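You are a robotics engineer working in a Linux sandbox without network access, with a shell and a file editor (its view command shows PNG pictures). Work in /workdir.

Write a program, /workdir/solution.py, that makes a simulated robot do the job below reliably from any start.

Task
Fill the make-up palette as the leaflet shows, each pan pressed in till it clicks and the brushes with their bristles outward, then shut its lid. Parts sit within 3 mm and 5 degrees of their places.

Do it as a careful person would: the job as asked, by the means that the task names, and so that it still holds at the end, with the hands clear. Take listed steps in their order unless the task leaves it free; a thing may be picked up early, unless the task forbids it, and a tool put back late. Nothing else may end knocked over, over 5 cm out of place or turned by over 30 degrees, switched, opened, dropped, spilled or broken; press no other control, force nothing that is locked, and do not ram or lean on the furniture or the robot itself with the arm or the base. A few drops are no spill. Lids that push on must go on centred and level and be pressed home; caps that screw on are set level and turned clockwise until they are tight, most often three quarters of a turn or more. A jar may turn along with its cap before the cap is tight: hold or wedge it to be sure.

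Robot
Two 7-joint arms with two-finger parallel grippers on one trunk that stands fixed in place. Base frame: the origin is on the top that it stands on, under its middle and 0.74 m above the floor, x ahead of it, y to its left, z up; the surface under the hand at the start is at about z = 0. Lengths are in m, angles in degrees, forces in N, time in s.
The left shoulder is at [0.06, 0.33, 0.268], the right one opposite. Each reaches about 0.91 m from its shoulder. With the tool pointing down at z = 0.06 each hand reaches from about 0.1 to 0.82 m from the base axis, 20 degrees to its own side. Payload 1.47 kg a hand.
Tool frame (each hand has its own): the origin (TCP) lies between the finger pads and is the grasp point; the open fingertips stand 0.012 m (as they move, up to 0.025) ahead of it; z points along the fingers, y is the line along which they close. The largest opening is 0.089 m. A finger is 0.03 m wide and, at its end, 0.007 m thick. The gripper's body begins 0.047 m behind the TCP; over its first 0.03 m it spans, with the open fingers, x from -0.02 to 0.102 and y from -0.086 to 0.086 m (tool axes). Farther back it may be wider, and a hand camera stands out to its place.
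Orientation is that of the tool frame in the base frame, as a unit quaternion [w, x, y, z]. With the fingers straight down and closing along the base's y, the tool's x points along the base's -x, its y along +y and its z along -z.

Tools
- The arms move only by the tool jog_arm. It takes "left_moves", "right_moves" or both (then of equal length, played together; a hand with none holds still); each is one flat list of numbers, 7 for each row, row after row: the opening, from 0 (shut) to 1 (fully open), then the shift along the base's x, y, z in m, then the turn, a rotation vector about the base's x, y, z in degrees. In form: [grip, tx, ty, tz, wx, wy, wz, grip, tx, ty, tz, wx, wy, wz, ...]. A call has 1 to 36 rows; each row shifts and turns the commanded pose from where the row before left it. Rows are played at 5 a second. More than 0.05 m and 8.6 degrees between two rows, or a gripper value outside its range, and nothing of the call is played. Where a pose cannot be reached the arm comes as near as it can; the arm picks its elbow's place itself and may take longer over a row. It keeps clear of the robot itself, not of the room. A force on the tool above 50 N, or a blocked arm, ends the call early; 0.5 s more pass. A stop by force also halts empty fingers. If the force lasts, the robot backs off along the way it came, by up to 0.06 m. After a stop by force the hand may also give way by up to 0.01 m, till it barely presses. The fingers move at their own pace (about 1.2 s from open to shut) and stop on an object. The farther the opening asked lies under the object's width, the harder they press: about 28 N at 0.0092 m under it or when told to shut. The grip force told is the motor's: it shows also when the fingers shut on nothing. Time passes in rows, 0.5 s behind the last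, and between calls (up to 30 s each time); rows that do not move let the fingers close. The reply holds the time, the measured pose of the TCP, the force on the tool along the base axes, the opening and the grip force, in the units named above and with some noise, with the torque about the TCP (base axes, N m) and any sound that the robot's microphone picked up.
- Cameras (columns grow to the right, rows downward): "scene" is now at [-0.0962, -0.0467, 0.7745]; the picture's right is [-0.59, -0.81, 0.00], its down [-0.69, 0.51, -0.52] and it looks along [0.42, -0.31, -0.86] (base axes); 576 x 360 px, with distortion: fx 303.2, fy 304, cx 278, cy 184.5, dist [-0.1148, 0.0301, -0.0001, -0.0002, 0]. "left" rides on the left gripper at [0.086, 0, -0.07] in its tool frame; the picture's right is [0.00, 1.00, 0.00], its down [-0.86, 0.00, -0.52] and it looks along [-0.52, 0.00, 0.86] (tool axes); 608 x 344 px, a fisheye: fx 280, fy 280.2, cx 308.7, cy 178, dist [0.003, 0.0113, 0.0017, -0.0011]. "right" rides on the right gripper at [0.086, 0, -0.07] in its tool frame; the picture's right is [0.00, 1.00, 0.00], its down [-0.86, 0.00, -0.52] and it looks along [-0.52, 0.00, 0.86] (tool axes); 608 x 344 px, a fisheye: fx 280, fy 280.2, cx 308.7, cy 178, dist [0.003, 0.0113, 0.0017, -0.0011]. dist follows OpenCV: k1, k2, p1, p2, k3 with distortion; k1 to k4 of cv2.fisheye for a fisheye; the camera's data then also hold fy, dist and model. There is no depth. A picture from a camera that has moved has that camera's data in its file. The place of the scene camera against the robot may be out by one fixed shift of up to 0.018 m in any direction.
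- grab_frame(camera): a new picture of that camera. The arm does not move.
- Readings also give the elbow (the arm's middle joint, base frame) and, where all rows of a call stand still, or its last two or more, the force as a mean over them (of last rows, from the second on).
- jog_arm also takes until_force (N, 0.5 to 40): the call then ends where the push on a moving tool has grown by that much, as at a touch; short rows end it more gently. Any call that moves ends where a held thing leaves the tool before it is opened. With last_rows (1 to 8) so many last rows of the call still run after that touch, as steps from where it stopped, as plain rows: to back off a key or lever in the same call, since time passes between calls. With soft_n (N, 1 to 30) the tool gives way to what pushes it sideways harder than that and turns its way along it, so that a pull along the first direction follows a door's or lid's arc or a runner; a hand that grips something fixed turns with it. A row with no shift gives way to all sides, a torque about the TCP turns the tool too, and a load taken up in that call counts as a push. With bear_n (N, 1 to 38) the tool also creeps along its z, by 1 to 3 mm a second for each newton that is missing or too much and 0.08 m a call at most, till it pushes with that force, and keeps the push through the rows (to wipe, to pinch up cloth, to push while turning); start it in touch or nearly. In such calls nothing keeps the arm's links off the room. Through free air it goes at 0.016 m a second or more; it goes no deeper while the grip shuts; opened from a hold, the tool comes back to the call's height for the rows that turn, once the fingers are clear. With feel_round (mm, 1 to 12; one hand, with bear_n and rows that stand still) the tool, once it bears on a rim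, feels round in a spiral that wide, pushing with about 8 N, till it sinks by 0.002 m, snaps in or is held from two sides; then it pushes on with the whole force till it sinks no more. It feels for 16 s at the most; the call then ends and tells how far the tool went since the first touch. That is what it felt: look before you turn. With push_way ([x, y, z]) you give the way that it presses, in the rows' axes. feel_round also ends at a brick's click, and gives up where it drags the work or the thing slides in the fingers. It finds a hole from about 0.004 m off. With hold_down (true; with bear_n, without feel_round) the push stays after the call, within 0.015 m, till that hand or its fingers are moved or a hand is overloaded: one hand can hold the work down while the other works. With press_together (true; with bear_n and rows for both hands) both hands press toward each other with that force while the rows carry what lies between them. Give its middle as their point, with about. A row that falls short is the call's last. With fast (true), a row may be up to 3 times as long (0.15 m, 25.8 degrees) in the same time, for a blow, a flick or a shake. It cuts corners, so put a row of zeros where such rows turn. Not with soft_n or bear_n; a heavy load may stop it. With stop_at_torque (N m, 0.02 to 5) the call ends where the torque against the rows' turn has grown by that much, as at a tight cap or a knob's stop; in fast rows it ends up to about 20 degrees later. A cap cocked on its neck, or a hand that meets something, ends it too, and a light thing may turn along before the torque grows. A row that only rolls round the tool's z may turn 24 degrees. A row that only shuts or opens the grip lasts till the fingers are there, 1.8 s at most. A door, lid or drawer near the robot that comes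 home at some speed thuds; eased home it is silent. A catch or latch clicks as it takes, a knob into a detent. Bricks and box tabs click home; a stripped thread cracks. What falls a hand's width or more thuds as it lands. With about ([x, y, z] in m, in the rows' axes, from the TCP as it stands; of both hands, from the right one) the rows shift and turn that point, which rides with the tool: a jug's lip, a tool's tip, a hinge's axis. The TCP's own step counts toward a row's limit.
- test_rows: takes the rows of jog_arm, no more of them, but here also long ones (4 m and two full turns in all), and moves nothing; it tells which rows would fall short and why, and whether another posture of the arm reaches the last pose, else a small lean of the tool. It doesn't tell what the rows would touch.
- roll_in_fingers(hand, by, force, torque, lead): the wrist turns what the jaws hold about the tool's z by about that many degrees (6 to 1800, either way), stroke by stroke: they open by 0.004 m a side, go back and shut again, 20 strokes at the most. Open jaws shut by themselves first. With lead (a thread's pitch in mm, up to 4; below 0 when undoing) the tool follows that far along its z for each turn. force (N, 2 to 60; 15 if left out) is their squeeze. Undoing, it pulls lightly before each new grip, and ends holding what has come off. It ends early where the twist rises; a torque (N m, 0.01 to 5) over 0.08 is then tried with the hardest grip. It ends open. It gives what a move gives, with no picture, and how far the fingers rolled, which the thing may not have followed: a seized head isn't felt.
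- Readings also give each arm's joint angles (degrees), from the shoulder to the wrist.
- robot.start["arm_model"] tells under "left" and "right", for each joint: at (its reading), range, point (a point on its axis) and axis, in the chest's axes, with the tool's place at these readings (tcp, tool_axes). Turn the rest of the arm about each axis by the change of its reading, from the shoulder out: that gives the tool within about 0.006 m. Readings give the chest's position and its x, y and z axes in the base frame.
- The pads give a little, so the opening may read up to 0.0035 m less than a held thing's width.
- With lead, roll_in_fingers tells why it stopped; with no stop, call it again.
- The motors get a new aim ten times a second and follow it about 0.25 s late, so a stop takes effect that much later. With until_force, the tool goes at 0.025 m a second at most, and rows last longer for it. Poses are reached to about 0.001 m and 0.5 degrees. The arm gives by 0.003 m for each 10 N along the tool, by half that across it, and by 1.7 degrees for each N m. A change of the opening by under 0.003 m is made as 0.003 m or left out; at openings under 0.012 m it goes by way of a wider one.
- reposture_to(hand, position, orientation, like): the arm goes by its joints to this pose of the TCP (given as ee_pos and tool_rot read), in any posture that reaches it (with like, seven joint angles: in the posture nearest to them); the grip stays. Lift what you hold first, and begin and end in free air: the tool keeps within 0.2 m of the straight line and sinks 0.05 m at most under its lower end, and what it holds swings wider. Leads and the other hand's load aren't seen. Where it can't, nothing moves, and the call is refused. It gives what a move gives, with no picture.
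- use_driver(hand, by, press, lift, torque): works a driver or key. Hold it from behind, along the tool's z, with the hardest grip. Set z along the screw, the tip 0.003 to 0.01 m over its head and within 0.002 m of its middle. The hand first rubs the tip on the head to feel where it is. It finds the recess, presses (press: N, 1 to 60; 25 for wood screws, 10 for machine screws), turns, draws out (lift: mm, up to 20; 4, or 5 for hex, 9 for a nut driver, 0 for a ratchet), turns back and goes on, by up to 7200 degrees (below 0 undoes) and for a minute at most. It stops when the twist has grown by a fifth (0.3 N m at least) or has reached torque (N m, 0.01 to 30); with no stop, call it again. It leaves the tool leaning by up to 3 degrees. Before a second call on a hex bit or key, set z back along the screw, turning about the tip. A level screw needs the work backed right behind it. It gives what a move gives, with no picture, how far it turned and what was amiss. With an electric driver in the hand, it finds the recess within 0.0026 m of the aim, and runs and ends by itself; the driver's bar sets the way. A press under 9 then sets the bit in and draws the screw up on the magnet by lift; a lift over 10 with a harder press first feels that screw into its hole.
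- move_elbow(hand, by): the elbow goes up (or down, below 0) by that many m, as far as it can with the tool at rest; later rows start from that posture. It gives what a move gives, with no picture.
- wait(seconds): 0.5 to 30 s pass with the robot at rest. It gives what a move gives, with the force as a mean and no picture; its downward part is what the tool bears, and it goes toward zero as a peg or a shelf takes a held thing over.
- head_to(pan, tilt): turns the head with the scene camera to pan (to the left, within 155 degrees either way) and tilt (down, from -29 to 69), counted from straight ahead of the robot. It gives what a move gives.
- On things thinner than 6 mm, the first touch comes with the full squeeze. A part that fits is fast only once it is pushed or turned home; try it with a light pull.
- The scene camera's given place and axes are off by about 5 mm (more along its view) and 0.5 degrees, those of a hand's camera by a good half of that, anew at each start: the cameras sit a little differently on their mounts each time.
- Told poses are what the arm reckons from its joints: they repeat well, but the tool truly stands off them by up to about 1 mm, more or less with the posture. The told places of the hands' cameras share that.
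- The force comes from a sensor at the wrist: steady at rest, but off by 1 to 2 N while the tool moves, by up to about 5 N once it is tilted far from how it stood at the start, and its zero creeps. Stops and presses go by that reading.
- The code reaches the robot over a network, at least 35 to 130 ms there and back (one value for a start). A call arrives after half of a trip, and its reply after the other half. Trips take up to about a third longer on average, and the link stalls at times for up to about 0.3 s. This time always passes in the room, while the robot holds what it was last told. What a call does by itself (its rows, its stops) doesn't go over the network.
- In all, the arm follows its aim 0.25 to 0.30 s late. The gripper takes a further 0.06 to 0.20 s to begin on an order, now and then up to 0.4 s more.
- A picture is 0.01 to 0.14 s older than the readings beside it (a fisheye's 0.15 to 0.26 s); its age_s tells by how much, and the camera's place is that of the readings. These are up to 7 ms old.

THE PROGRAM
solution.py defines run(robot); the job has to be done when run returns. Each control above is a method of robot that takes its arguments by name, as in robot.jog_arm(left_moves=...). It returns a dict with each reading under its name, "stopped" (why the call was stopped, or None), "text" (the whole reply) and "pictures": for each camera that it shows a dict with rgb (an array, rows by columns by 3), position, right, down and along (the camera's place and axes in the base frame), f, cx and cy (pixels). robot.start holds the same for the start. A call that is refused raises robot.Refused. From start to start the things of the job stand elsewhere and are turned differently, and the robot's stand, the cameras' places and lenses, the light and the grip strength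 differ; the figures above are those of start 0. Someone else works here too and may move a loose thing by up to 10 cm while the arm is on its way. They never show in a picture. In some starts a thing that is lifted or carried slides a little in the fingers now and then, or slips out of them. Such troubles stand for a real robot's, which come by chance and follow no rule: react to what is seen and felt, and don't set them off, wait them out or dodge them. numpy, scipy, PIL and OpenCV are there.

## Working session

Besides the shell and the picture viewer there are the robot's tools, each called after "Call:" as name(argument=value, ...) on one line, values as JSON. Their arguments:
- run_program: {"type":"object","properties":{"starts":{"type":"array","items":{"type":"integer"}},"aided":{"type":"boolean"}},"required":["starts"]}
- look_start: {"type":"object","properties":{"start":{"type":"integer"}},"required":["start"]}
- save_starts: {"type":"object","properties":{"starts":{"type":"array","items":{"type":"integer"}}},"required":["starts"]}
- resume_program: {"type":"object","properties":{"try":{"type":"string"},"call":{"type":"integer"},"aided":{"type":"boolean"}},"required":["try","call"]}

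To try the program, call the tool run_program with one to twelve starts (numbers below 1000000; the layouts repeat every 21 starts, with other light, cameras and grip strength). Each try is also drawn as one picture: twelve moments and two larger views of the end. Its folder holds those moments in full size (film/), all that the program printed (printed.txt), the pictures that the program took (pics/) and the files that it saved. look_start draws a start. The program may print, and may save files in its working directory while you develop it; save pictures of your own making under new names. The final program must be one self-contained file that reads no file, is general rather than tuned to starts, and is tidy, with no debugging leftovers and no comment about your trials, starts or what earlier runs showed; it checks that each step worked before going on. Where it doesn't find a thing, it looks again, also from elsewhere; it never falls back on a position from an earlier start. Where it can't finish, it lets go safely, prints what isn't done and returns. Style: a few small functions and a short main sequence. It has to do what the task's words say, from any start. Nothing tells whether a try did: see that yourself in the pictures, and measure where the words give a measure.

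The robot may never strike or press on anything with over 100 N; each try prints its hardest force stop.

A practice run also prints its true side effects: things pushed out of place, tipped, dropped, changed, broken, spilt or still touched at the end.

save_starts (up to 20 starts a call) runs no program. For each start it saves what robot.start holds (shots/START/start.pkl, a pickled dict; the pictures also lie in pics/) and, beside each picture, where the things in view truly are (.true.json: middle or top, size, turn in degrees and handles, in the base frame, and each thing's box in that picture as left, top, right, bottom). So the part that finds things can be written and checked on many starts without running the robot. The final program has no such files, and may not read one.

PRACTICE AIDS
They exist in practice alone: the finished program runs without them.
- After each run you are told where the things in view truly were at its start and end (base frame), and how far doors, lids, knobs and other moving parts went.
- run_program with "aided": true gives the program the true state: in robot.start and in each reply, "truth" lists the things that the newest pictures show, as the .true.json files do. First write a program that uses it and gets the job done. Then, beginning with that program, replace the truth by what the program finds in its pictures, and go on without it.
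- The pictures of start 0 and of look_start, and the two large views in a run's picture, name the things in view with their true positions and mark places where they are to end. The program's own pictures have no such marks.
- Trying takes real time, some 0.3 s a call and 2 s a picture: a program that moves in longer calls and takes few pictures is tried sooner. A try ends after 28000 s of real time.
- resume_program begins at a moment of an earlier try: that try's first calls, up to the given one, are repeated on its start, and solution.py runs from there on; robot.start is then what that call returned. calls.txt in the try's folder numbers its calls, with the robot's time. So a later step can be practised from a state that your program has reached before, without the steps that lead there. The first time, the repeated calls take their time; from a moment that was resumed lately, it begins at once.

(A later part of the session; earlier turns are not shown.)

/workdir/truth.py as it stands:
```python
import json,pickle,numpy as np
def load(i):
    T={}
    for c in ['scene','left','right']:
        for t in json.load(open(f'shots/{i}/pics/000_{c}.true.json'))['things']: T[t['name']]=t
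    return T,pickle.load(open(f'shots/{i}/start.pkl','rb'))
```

View /workdir/pics/lay.png

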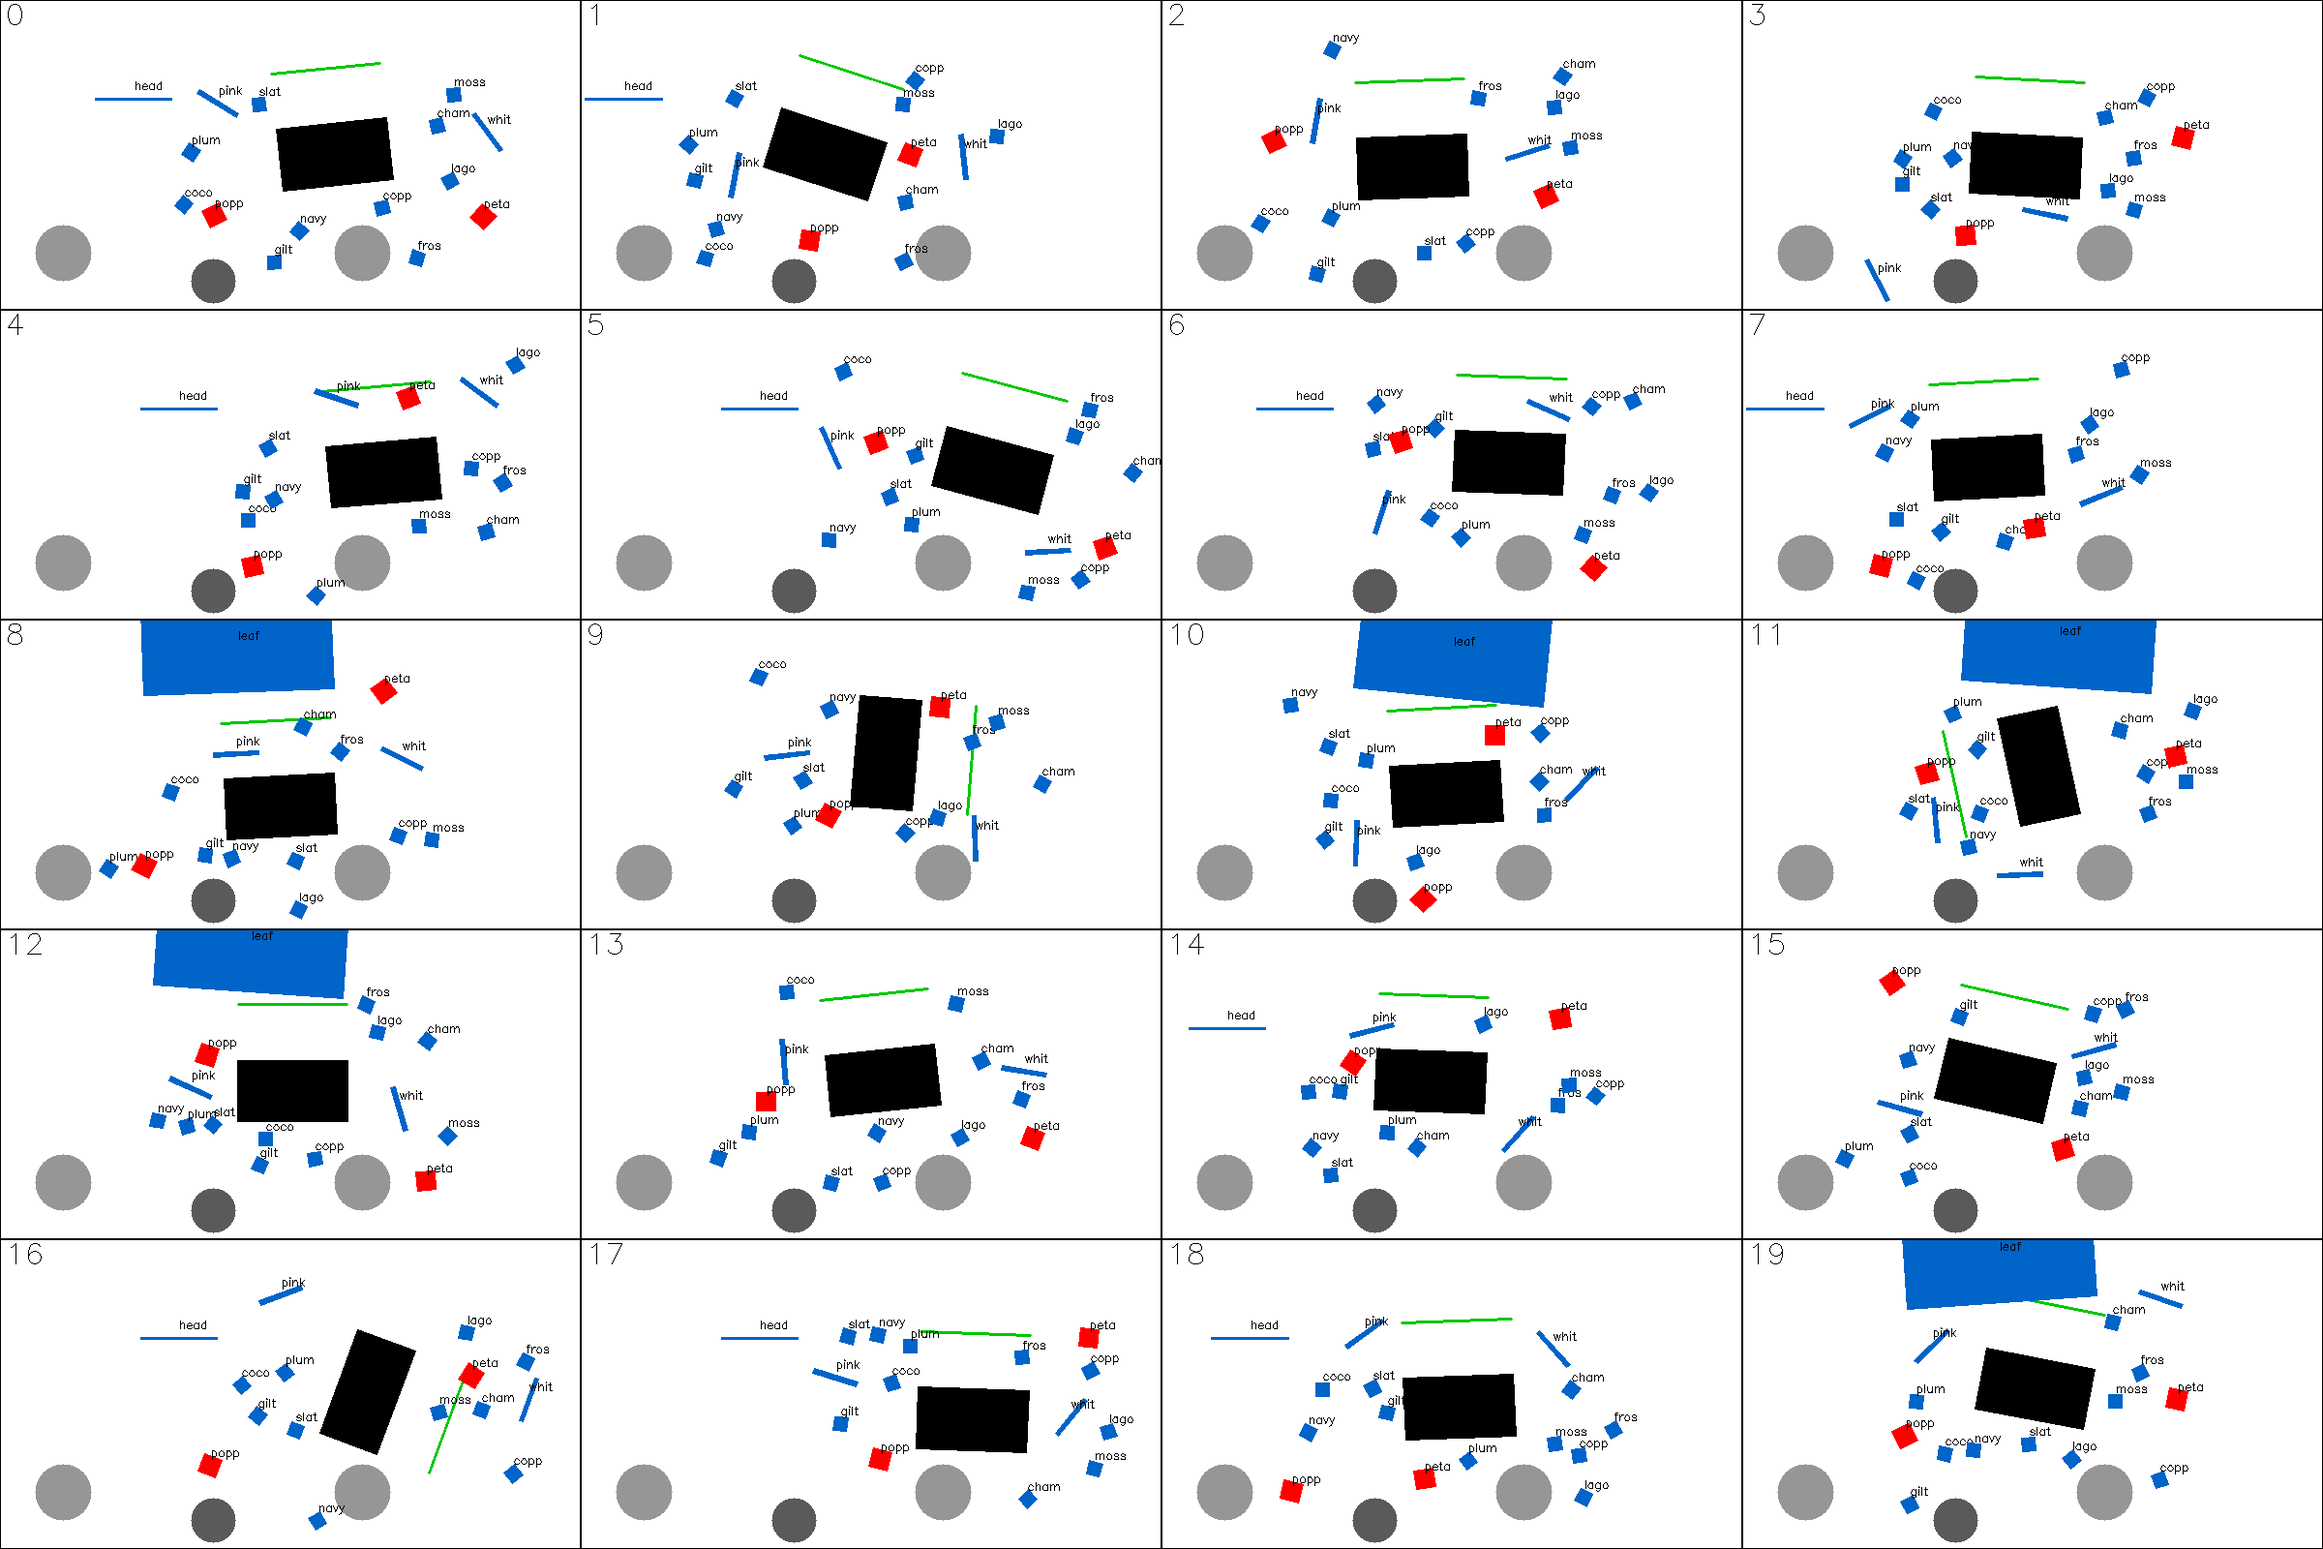

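```bash
cd /workdir; cat > util.py <<'E'
import numpy as np, cv2, time, pickle
from scipy.spatial.transform import Rotation as Rot
def quat2R(q): return Rot.from_quat([q[1],q[2],q[3],q[0]]).as_matrix()
def Rdown(yaw=0,pitch=0):
    # yaw: degrees about base z; pitch: about tool y
    return Rot.from_euler('z',yaw,degrees=True).as_matrix()@np.diag([-1.,1,-1])@Rot.from_euler('y',pitch,degrees=True).as_matrix()
class Arm:
    def __init__(s,robot): s.r=robot; s.last=robot.start; s.grip={'left':1.,'right':1.}; s.n=0
    def pose(s,h): return np.array(s.last[h+'_ee_pos']),quat2R(s.last[h+'_tool_rot'])
    def move(s,h,p,R=None,grip=None,step=0.045,**kw):
        p0,R0=s.pose(h)
        if R is None: R=R0
        if grip is not None: s.grip[h]=grip
        d=np.array(p)-p0; w=np.degrees(Rot.from_matrix(R@R0.T).as_rotvec())
        n=max(1,int(np.ceil(max(np.linalg.norm(d)/step,np.linalg.norm(w)/8))))
        k=n
        while k>0:
            m=min(k,36); k-=m
            s.last=getattr(s.r,'jog_arm')(**{h+'_moves':[float(x) for x in [s.grip[h],*(d/n),*(w/n)]]*m},**kw)
        return s.last
    def shot(s,cam,name=None):
        r=s.r.grab_frame(camera=cam); p=r['pictures'][cam]
        if name:
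            pickle.dump((p,{k:v for k,v in s.last.items() if k!='pictures'},r.get('truth')),open(name+'.pkl','wb')); cv2.imwrite(name+'.png',p['rgb'][...,::-1])
        return p
E
cat util.py > solution.py; cat >> solution.py <<'E'
def run(robot):
    a=Arm(robot)
    print([m for m in dir(robot) if not m.startswith('__')])
    t=time.time()
    r=a.move('right',[0.36,-0.069,0.25],Rdown(0,0))
    print(time.time()-t,list(r.keys()),r.get('pictures',{}).keys()); print(r['text'])
    t=time.time()
    r=robot.grab_frame(camera='right'); print(time.time()-t,list(r.keys())); print(r['text']); print(r.get('truth'))
    a.move('left',[0.35,0.45,0.35])
    a.shot('right','x_a')
    a.move('right',[0.33,-0.069,0.16],Rdown(-18,0)); a.shot('right','x_b')
    a.move('right',[0.28,-0.069,0.10],Rdown(-18,0)); a.shot('right','x_c'); a.shot('scene','x_cs')
    a.move('right',[0.28,-0.069,0.05],Rdown(-18,0)); a.shot('right','x_d'); a.shot('scene','x_ds')
    a.move('right',[0.28,-0.069,0.10],Rdown(-18,-31)); a.shot('right','x_e')
    a.move('right',[0.28,-0.069,0.2],Rdown(0,0))
    a.move('right',[0.40,-0.069,0.25],Rdown(0,-25)); a.shot('right','x_f')
    a.move('right',[0.40,-0.069,0.25],Rdown(0,25)); a.shot('right','x_g')
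    r=robot.test_rows(right_moves=[1,0,0,-0.1,0,0,0, 1,-0.4,0,0,0,0,0, 1,0,0,0,0,0,200]); print(r)
E
```

```text
(no output)
```

Call:
run_program(starts=[1], aided=true)

```text
start 1: the program ran to its end; ended at 15 s after 20 calls; force stops 0; side effects: none; picture: runs/002_start1/film.png
truly, at the start (base frame, m): make-up palette middle [0.278, -0.069, 0.007], turned -108.0 degrees; pink eye brush middle [0.233, 0.129, 0.005], turned 169.0 degrees; white eye brush middle [0.273, -0.375, 0.005], turned 6.0 degrees; champagne eye shadow pan middle [0.173, -0.247, 0.006], turned -168.0 degrees; gilt eye shadow pan middle [0.221, 0.218, 0.006], turned -13.0 degrees; copper eye shadow pan middle [0.442, -0.268, 0.006], turned -40.0 degrees; cocoa eye shadow pan middle [0.049, 0.195, 0.006], turned -109.0 degrees; plum eye shadow pan middle [0.3, 0.231, 0.006], turned -43.0 degrees; frost eye shadow pan middle [0.042, -0.244, 0.006], turned 26.0 degrees; slate eye shadow pan middle [0.402, 0.13, 0.006], turned 61.0 degrees; moss eye shadow pan middle [0.388, -0.241, 0.006], turned -4.0 degrees; lagoon eye shadow pan middle [0.319, -0.449, 0.006], turned 176.0 degrees; navy eye shadow pan middle [0.114, 0.171, 0.006], turned 15.0 degrees; petal blush pan middle [0.278, -0.258, 0.006], turned 158.0 degrees; poppy blush pan middle [0.089, -0.035, 0.006], turned -8.0 degrees; header card middle [0.401, 0.375, 0.104], turned -90.0 degrees
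truly, at the end (base frame, m): make-up palette middle [0.278, -0.069, 0.007], turned -108.0 degrees; pink eye brush middle [0.233, 0.129, 0.005], turned 169.0 degrees; white eye brush middle [0.273, -0.375, 0.005], turned 6.0 degrees; champagne eye shadow pan middle [0.173, -0.247, 0.006], turned -168.0 degrees; gilt eye shadow pan middle [0.221, 0.218, 0.006], turned -13.0 degrees; copper eye shadow pan middle [0.442, -0.268, 0.006], turned -40.0 degrees; cocoa eye shadow pan middle [0.049, 0.195, 0.006], turned -109.0 degrees; plum eye shadow pan middle [0.3, 0.231, 0.006], turned -43.0 degrees; frost eye shadow pan middle [0.042, -0.244, 0.006], turned 26.0 degrees; slate eye shadow pan middle [0.402, 0.13, 0.006], turned 61.0 degrees; moss eye shadow pan middle [0.388, -0.241, 0.006], turned -4.0 degrees; lagoon eye shadow pan middle [0.319, -0.449, 0.006], turned 176.0 degrees; navy eye shadow pan middle [0.114, 0.171, 0.006], turned 15.0 degrees; petal blush pan middle [0.278, -0.258, 0.006], turned 158.0 degrees; poppy blush pan middle [0.089, -0.035, 0.006], turned -8.0 degrees; make-up palette lid middle [0.402, -0.109, 0.052], turned to 140.0 degrees (shut 0.0, open 140.0)
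truly, parts that move: make-up palette lid turns from 0 (shut) to 140 (open) degrees: 140 at the start, 140 to 140 on the way, 140 at the end
, 13.0] degrees about the base axes)", 'truth': [{'name': 'make-up palette', 'centre': [0.278, -0.069, 0.007], 'size': [0.244, 0.136, 0.013], 'yaw': -108.0, 'tilt': 0, 'foot_top_z': [0.0, 0.013]}, {'name': 'pink eye brush', 'centre': [0.233, 0.129, 0.005], 'size': [0.1, 0.01, 0.01], 'yaw': 169.0, 'tilt': 0, 'foot_top_z': [0.0, 0.01]}, {'name': 'white eye brush', 'centre': [0.273, -0.375, 0.005], 'size': [0.1, 0.01, 0.01], 'yaw': 6.0, 'tilt': 0, 'foot_top_z': [0.0, 0.01]}, {'name': 'champagne eye shadow pan', 'centre': [0.173, -0.247, 0.006], 'size': [0.03, 0.03, 0.012], 'yaw': -168.0, 'tilt': 0, 'foot_top_z': [0.0, 0.012]}, {'name': 'gilt eye shadow pan', 'centre': [0.221, 0.218, 0.006], 'size': [0.03, 0.03, 0.012], 'yaw': -13.0, 'tilt': 0, 'foot_top_z': [0.0, 0.012]}, {'name': 'copper eye shadow pan', 'centre': [0.442, -0.268, 0.006], 'size': [0.03, 0.03, 0.012], 'yaw': -40.0, 'tilt': 0, 'foot_top_z': [0.0, 0.012]}, {'name': 'cocoa eye shadow pan', 'centre': [0.049, 0.195, 0.006], 'size': [0.03, 0.03, 0.012], 'yaw': -109.0, 'tilt': 0, 'foot_top_z': [0.0, 0.012]}, {'name': 'plum eye shadow pan', 'centre': [0.3, 0.231, 0.006], 'size': [0.03, 0.03, 0.012], 'yaw': -43.0, 'tilt': 0, 'foot_top_z': [0.0, 0.012]}, {'name': 'frost eye shadow pan', 'centre': [0.042, -0.244, 0.006], 'size': [0.03, 0.03, 0.012], 'yaw': 26.0, 'tilt': 0, 'foot_top_z': [0.0, 0.012]}, {'name': 'slate eye shadow pan', 'centre': [0.402, 0.13, 0.006], 'size': [0.03, 0.03, 0.012], 'yaw': 61.0, 'tilt': 0, 'foot_top_z': [0.0, 0.012]}, {'name': 'moss eye shadow pan', 'centre': [0.388, -0.241, 0.006], 'size': [0.03, 0.03, 0.012], 'yaw': -4.0, 'tilt': 0, 'foot_top_z': [0.0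, 0.012]}, {'name': 'lagoon eye shadow pan', 'centre': [0.319, -0.449, 0.006], 'size': [0.03, 0.03, 0.012], 'yaw': 176.0, 'tilt': 0, 'foot_top_z': [0.0, 0.012]}, {'name': 'navy eye shadow pan', 'centre': [0.114, 0.171, 0.006], 'size': [0.03, 0.03, 0.012], 'yaw': 15.0, 'tilt': 0, 'foot_top_z': [0.0, 0.012]}, {'name': 'petal blush pan', 'centre': [0.278, -0.258, 0.006], 'size': [0.042, 0.042, 0.012], 'yaw': 158.0, 'tilt': 0, 'foot_top_z': [0.0, 0.012]}, {'name': 'poppy blush pan', 'centre': [0.089, -0.035, 0.006], 'size': [0.042, 0.042, 0.012], 'yaw': -8.0, 'tilt': 0, 'foot_top_z': [0.0, 0.012]}, {'name': 'make-up palette lid', 'centre': [0.402, -0.109, 0.052], 'handles': [[0.454, -0.126, 0.099]], 'moves': 'turns', 'axis': [0.3, 0.95, 0.0], 'pivot': [0.344, -0.09, 0.013], 'now': 140.0, 'shut_open': [0.0, 140.0]}], 'pictures': {}}
```

```bash
cd /workdir; ls -R runs/002_start1; cut -c1-1500 runs/002_start1/printed.txt; cat runs/002_start1/calls.txt | cut -c1-200
```

```text
runs/002_start1:
calls.txt
film
film.png
pics
printed.txt
solution.py
x_a.pkl
x_a.png
x_b.pkl
x_b.png
x_c.pkl
x_c.png
x_cs.pkl
x_cs.png
x_d.pkl
x_d.png
x_ds.pkl
x_ds.png
x_e.pkl
x_e.png
x_f.pkl
x_f.png
x_g.pkl
x_g.png

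runs/002_start1/film:
00_0s.png
01_0s.png
02_6s.png
03_6s.png
04_6s.png
05_6s.png
06_7s.png
07_7s.png
08_14s.png
09_14s.png
10_15s.png
11_15s.png

runs/002_start1/pics:
000_left.json
000_left.png
000_right.json
000_right.png
000_scene.json
000_scene.png
002_right.json
002_right.png
004_right.json
004_right.png
006_right.json
006_right.png
009_right.json
009_right.png
010_scene.json
010_scene.png
012_right.json
012_right.png
013_scene.json
013_scene.png
015_right.json
015_right.png
018_right.json
018_right.png
021_right.json
021_right.png
['Refused', '_answer', '_n', 'start']
0.9706423282623291 ['stopped', 'text', 'clock', 'left_ee_pos', 'left_tool_rot', 'left_force', 'left_moment', 'left_width', 'left_gripper_force', 'left_joint angles', 'left_elbow', 'right_ee_pos', 'right_tool_rot', 'right_force', 'right_moment', 'right_width', 'right_gripper_force', 'right_joint angles', 'right_elbow', "right joints allow a turn about the tool's z of", 'chest position', 'chest axes', 'head pan, tilt', 'truth', 'pictures'] dict_keys([])
clock: 1.2
left_ee_pos: [0.4735, 0.2423, 0.2408]
left_tool_rot: [0.0, 0.0, 1.0, 0.0]
left_force: [0.1, 0.1, -0.1]
left_moment: [-0.02, 0.01, 0.01]
left_width: 0.0887
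left_gripper_force: 0.0
left_joint angles: [62.9, -14.1, -47.3, 124.6, -11.3, 65.4, -158.8]
left_elbow: [0.0778, 0.38, 0.5611]
right_ee_pos: [0.3604, -0.0683, 0.2502]
right_tool_rot: [0.0, 0.001, 1.0, -0.001]
right_force: [0.0, 0.1, -0.2]
right_moment: [-0.01, 0.0, 0.01]
right_width: 0.0887
right_gripper_force: 0.0
right_joint angles: [48.7, -14.5, -7.0, 128.2, -2.0, 66.3, -137.2]
right_elbow: [0.05, -0.351, 0.5652]
right joints allow a turn about the tool's z of: [320.0, -40.0]
chest position: [-0.0001, 0.0, 0.268]
chest axes: [[1.0, 0.0, 0.0], [0.0, 1.0, 0.0], [0.0, 0.0, 1.0]]
head pan, tilt: [-0.9, 68.2]
1.7127175331115723 ['stopped', 'text', 'taken', 'truth', 'pictures']
taken
[{'name': 'make-up palette', 'centre': [0.278, -0.069, 0.007], 'size': [0.244, 0.136, 0.013], 'yaw': -108.0, 'tilt': 0, 'foot_top_z': [0.0, 0.013]}, {'name': 'pink eye brush', 'centre': [0.233, 0.129, 0.005], 'size': [0.1, 0.01, 0.01], 'yaw': 169.0, 'tilt': 0, 'foot_top_z': [0.0, 0.01]}, {'name': 'white eye brush', 'centre': [0.273, -0.375, 0.005], 'size': [0.1, 0.01, 0.01], 'yaw': 6.0, 'tilt': 0, 'foot_top_z': [0.0, 0.01]}, {'name': 'champagne eye shadow pan', 'centre': [0.173, -0.247, 0.006], 'size': [0.03, 0.03, 0.012], 'yaw': -168.0, 'tilt': 0, 'foot_top_z': [0.0, 0.012]}, {'name': 'gilt eye shadow pan', 'centre': [0.221, 0.218, 0.006], 'size': [0.03, 0.03, 0.012], 'yaw': -13.0, 'tilt': 0, 'foot_top_z': [0.0, 0.012]}, {'name': 'copper eye shadow pan', 'centre': [0.442, -0.268, 0.006], 'size': [0.03, 0.03, 0.012], 'yaw': -40.0, 'tilt': 0, 'foot_top_z': [0.0, 0.012]}, {'name': 'cocoa eye shadow pan', 'centre': [0.049, 0.195, 0.006], 'size': [0.03, 0.03, 0.012], 'yaw': -109.0, 'tilt': 0, 'foot_top_z': [0.0, 0.012]}, {'name': 'plum eye shadow pan', 'centre': [0.3, 0.231, 0.006], 'size': [0.03,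 0.03, 0.012], 'yaw': -43.0, 'tilt': 0, 'foot_top_z': [0.0, 0.012]}, {'name': 'frost eye shadow pan', 'centre': [0.042, -0.244, 0.006], 'size': [0.03, 0.03, 0.012], 'yaw': 26.0, 'tilt': 0, 'foot_top_z': [0.0, 0.012]}, {'name': 'slate eye shadow pan', 'centre': [0.402, 0.13, 0.006], 'size': [0.03, 0.03, 0.012], 'yaw': 61.0, 'tilt': 0, 'foot_top_z': [0.0, 0.012]}, {'name': 'moss eye shadow
{'stopped': None, 'text': "right hand would fall short: row 2, 3 (row 2: the arm would meet the robot's body; short by 0.016 m and 0.0 degrees; no clear posture reaches the last pose from here; it does with the tool turned by [26.0, 9.0, 13.0] degrees about the base axes)", 'right hand would fall short': "row 2, 3 (row 2: the arm would meet the robot's body; short by 0.016 m and 0.0 degrees; no clear posture reaches the last pose from here; it does with the tool turned by [26.0, 9.0, 13.0] degrees about the base axes)", 'truth': [{'name': 'make-up palette', 'centre': [0.278, -0.069, 0.007], 'size': [0.244, 0.136, 0.013], 'yaw': -108.0, 'tilt': 0, 'foot_top_z': [0.0, 0.013]}, {'name': 'pink eye brush', 'centre': [0.233, 0.129, 0.005], 'size': [0.1, 0.01, 0.01], 'yaw': 169.0, 'tilt': 0, 'foot_top_z': [0.0, 0.01]}, {'name': 'white eye brush', 'centre': [0.273, -0.375, 0.005], 'size': [0.1, 0.01, 0.01], 'yaw': 6.0, 'tilt': 0, 'foot_top_z': [0.0, 0.01]}, {'name': 'champagne eye shadow pan', 'centre': [0.173, -0.247, 0.006], 'size': [0.03, 0.03, 0.012], 'yaw': -168.0, 'tilt': 0, 'foot_top_z': [0.0, 0.012]}, {'name': 'gilt eye shadow pan', 'centre': [0.221, 0.218, 0.006], 'size': [0.03, 0.03, 0.012], 'yaw': -13.0, 'tilt': 0, 'foot_top_z': [0.0, 0.012]}, {'name': 'copper eye shadow pan', 'centre': [0.442, -0.268, 0.006], 'size': [0.03, 0.03, 0.012], 'yaw': -40.0, 'tilt': 0, 'foot_top_z': [0.0, 0.012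]}, {'name': 'cocoa eye shadow pan', 'centre': [0.049, 0.195, 0.006], 'size': [0.03, 0
1 1.2 s jog_arm
2 1.3 s grab_frame
3 3.2 s jog_arm
4 3.3 s grab_frame
5 4.7 s jog_arm
6 4.8 s grab_frame
7 5.9 s jog_arm
8 6.0 s grab_frame
9 6.1 s grab_frame
10 7.2 s jog_arm
11 7.3 s grab_frame
12 7.4 s grab_frame
13 8.9 s jog_arm
14 9.0 s grab_frame
15 10.6 s jog_arm
16 12.1 s jog_arm
17 12.2 s grab_frame
18 14.3 s jog_arm
19 14.4 s grab_frame
20 14.5 s test_rows
```

View /workdir/runs/002_start1/film.png

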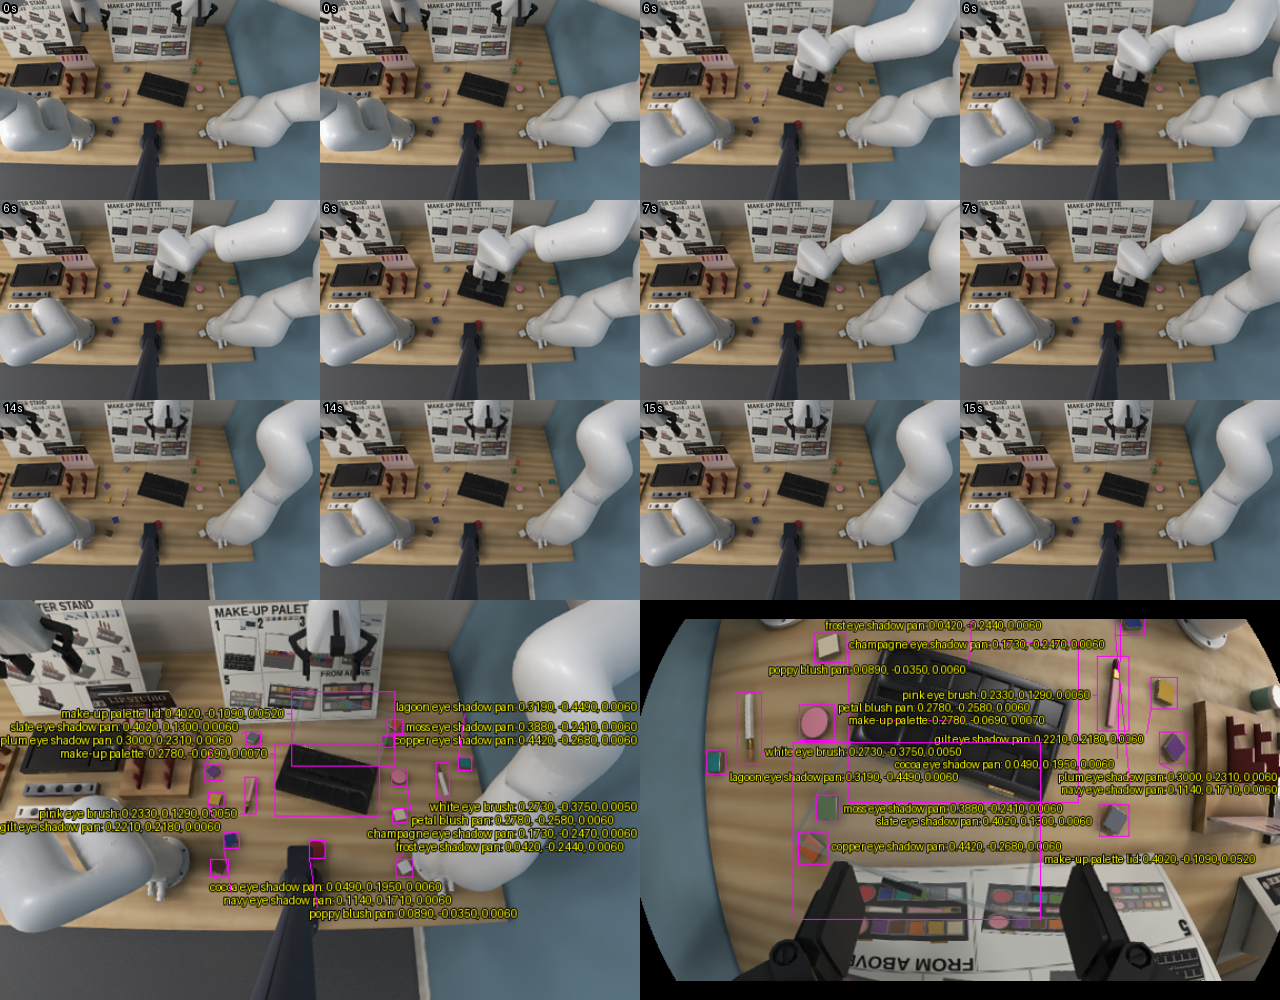

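```bash
cd /workdir; cat > mont.py <<'E'
import sys,cv2,numpy as np
# mont.py out cols scale files...
out,cols,sc=sys.argv[1],int(sys.argv[2]),float(sys.argv[3])
ims=[]
for f in sys.argv[4:]:
    im=cv2.imread(f); im=cv2.resize(im,None,fx=sc,fy=sc,interpolation=cv2.INTER_CUBIC if sc>1 else cv2.INTER_AREA)
    cv2.putText(im,f.split('/')[-1][:-4],(4,14),0,.5,(0,255,255),1); ims.append(im)
H=max(i.shape[0] for i in ims);W=max(i.shape[1] for i in ims)
ims=[cv2.copyMakeBorder(i,0,H-i.shape[0],0,W-i.shape[1],cv2.BORDER_CONSTANT) for i in ims]
while len(ims)%cols: ims.append(np.zeros_like(ims[0]))
cv2.imwrite(out,np.vstack([np.hstack(ims[k:k+cols]) for k in range(0,len(ims),cols)]))
E
R=runs/002_start1; python3 mont.py pics/a.png 2 1.6 $R/x_{b,c,d,e,f,g}.png
```

```text
(no output)
```

View /workdir/pics/a.png

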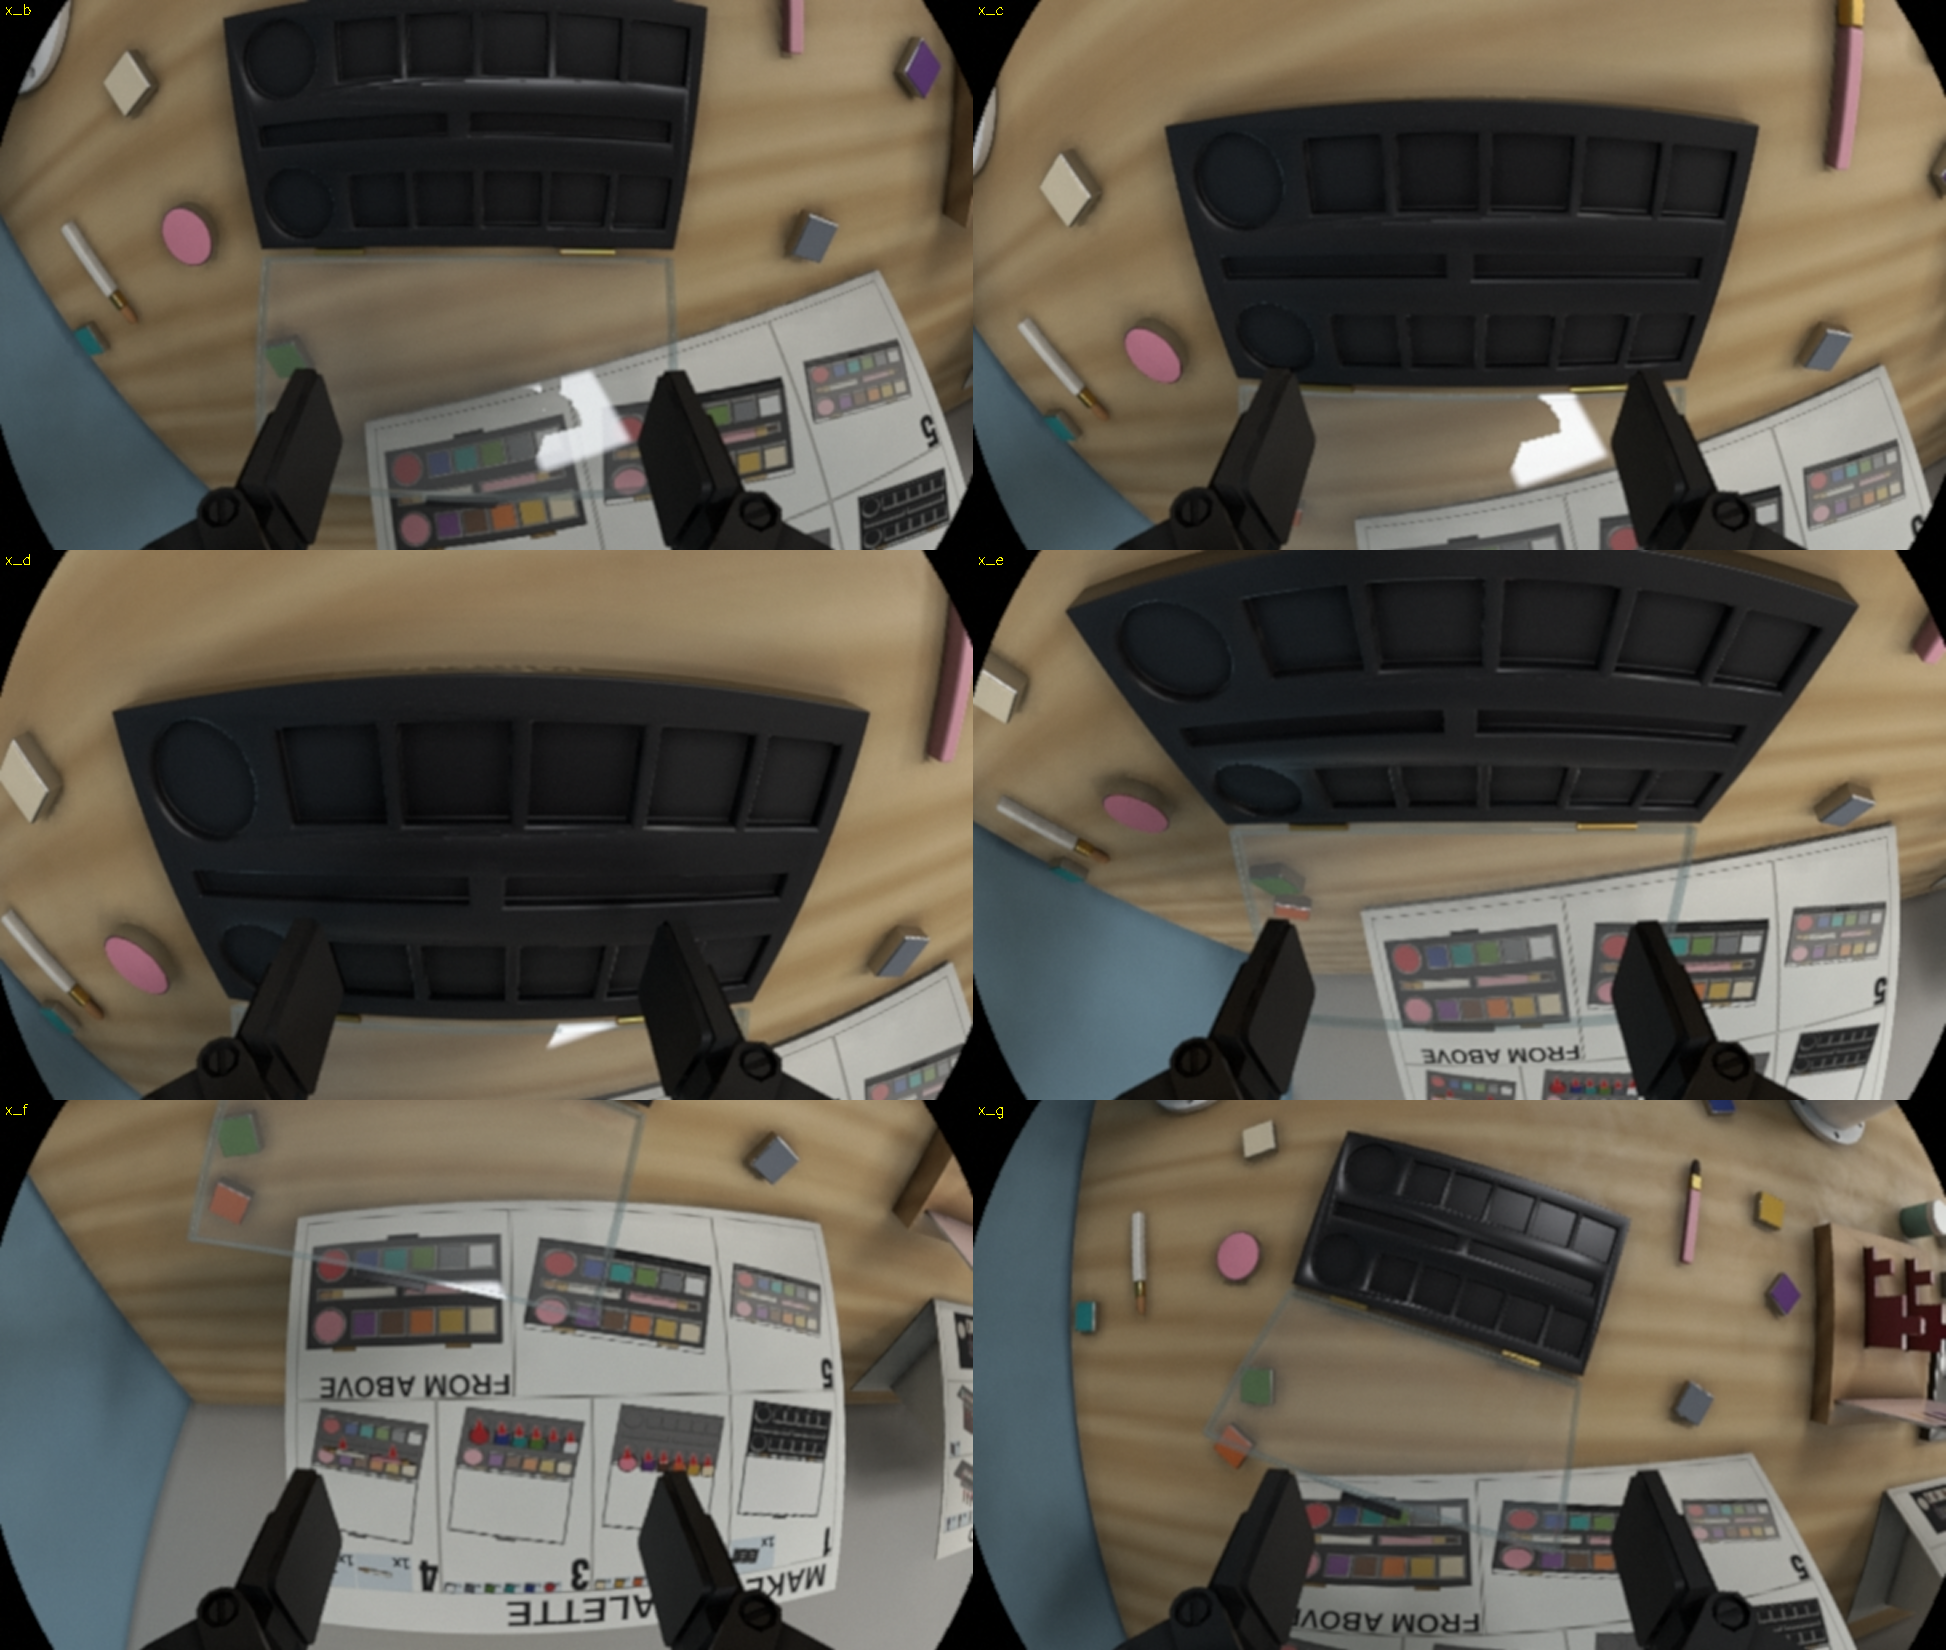

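```bash
cd /workdir; cat >> util.py <<'E'
def project(c,P):
    P=np.asarray(P,float); d=P-np.array(c['position'])
    x,y,z=d@np.array(c['right']),d@np.array(c['down']),d@np.array(c['along'])
    k=c['dist']
    if c['model']=='fisheye':
        r=np.hypot(x,y); t=np.arctan2(r,z); t2=t*t
        s=t*(1+t2*(k[0]+t2*(k[1]+t2*(k[2]+t2*k[3]))))/np.maximum(r,1e-9); u,v=x*s,y*s
    else:
        x,y=x/z,y/z; r2=x*x+y*y; g=1+r2*(k[0]+r2*(k[1]+r2*k[4]))
        u=x*g+2*k[2]*x*y+k[3]*(r2+2*x*x); v=y*g+k[2]*(r2+2*y*y)+2*k[3]*x*y
    return np.stack([c['cx']+c['f']*u,c['cy']+c['fy']*v],-1)
def plane_view(c,o,u,v,w,h,res):
    a,b=np.meshgrid((np.arange(int(w/res))+.5)*res-w/2,(np.arange(int(h/res))+.5)*res-h/2)
    m=project(c,np.array(o)+a[...,None]*np.array(u)+b[...,None]*np.array(v)).astype(np.float32)
    return cv2.remap(c['rgb'],m[...,0],m[...,1],cv2.INTER_CUBIC)
E
python3 - <<'E'
from util import *
from truth import *
ims=[]
for i in range(20):
    T,d=load(i); p=T['make-up palette']['centre']
    row=[]
    for cam in('scene','right','left'):
        c=d['pictures'][cam]
        a=np.radians(70)
        row.append(plane_view(c,[0.53,p[1]-0.03,0.12],[0,-1,0],[-0.36,0,-0.93],0.66,0.36,0.0018))
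    ims.append(np.hstack(row))
cv2.imwrite('pics/a.png',np.vstack([np.hstack(ims[k*2:k*2+2]) for k in range(10)])[...,::-1])
E
cat util.py > solution.py; cat >> solution.py <<'E'
def run(robot):
    a=Arm(robot)
    a.move('left',[0.35,0.45,0.35])
    a.move('right',[0.36,-0.069,0.25],Rdown(0,0))
    for k,(y,z,x,p) in enumerate([(0.03,0.26,0.48,-25),(-0.069,0.26,0.48,-25),(-0.17,0.26,0.48,-25),(-0.17,0.15,0.44,-25),(-0.069,0.15,0.44,-25),(0.03,0.15,0.44,-25)]):
        a.move('right',[x,y,z],Rdown(0,p)); a.shot('right','x_%d'%k)
    a.move('right',[0.3,-0.069,0.2],Rdown(0,0))
    for k,g in enumerate([1,0.6,0.4,0.2,0.]):
        r=a.move('right',[0.3,-0.069,0.2],Rdown(0,0),grip=g); a.shot('right','g_%d'%k); print(g,r['right_width'],r['clock'])
    # view right gripper from left camera
    a.move('right',[0.3,-0.069,0.25],Rdown(0,0),grip=1)
    Rl=Rdown(-90,-59)
    r=a.move('left',[0.3,0.16,0.35],Rl); print(r['text'])
    for k,g in enumerate([1,0.45,0.]):
        a.move('right',[0.3,-0.069,0.25],Rdown(90,0),grip=g); a.shot('left','h_%d'%k)
    a.move('right',[0.3,-0.069,0.25],Rdown(0,0),grip=.45); a.shot('left','h_3')
E
```

```text
(no output)
```

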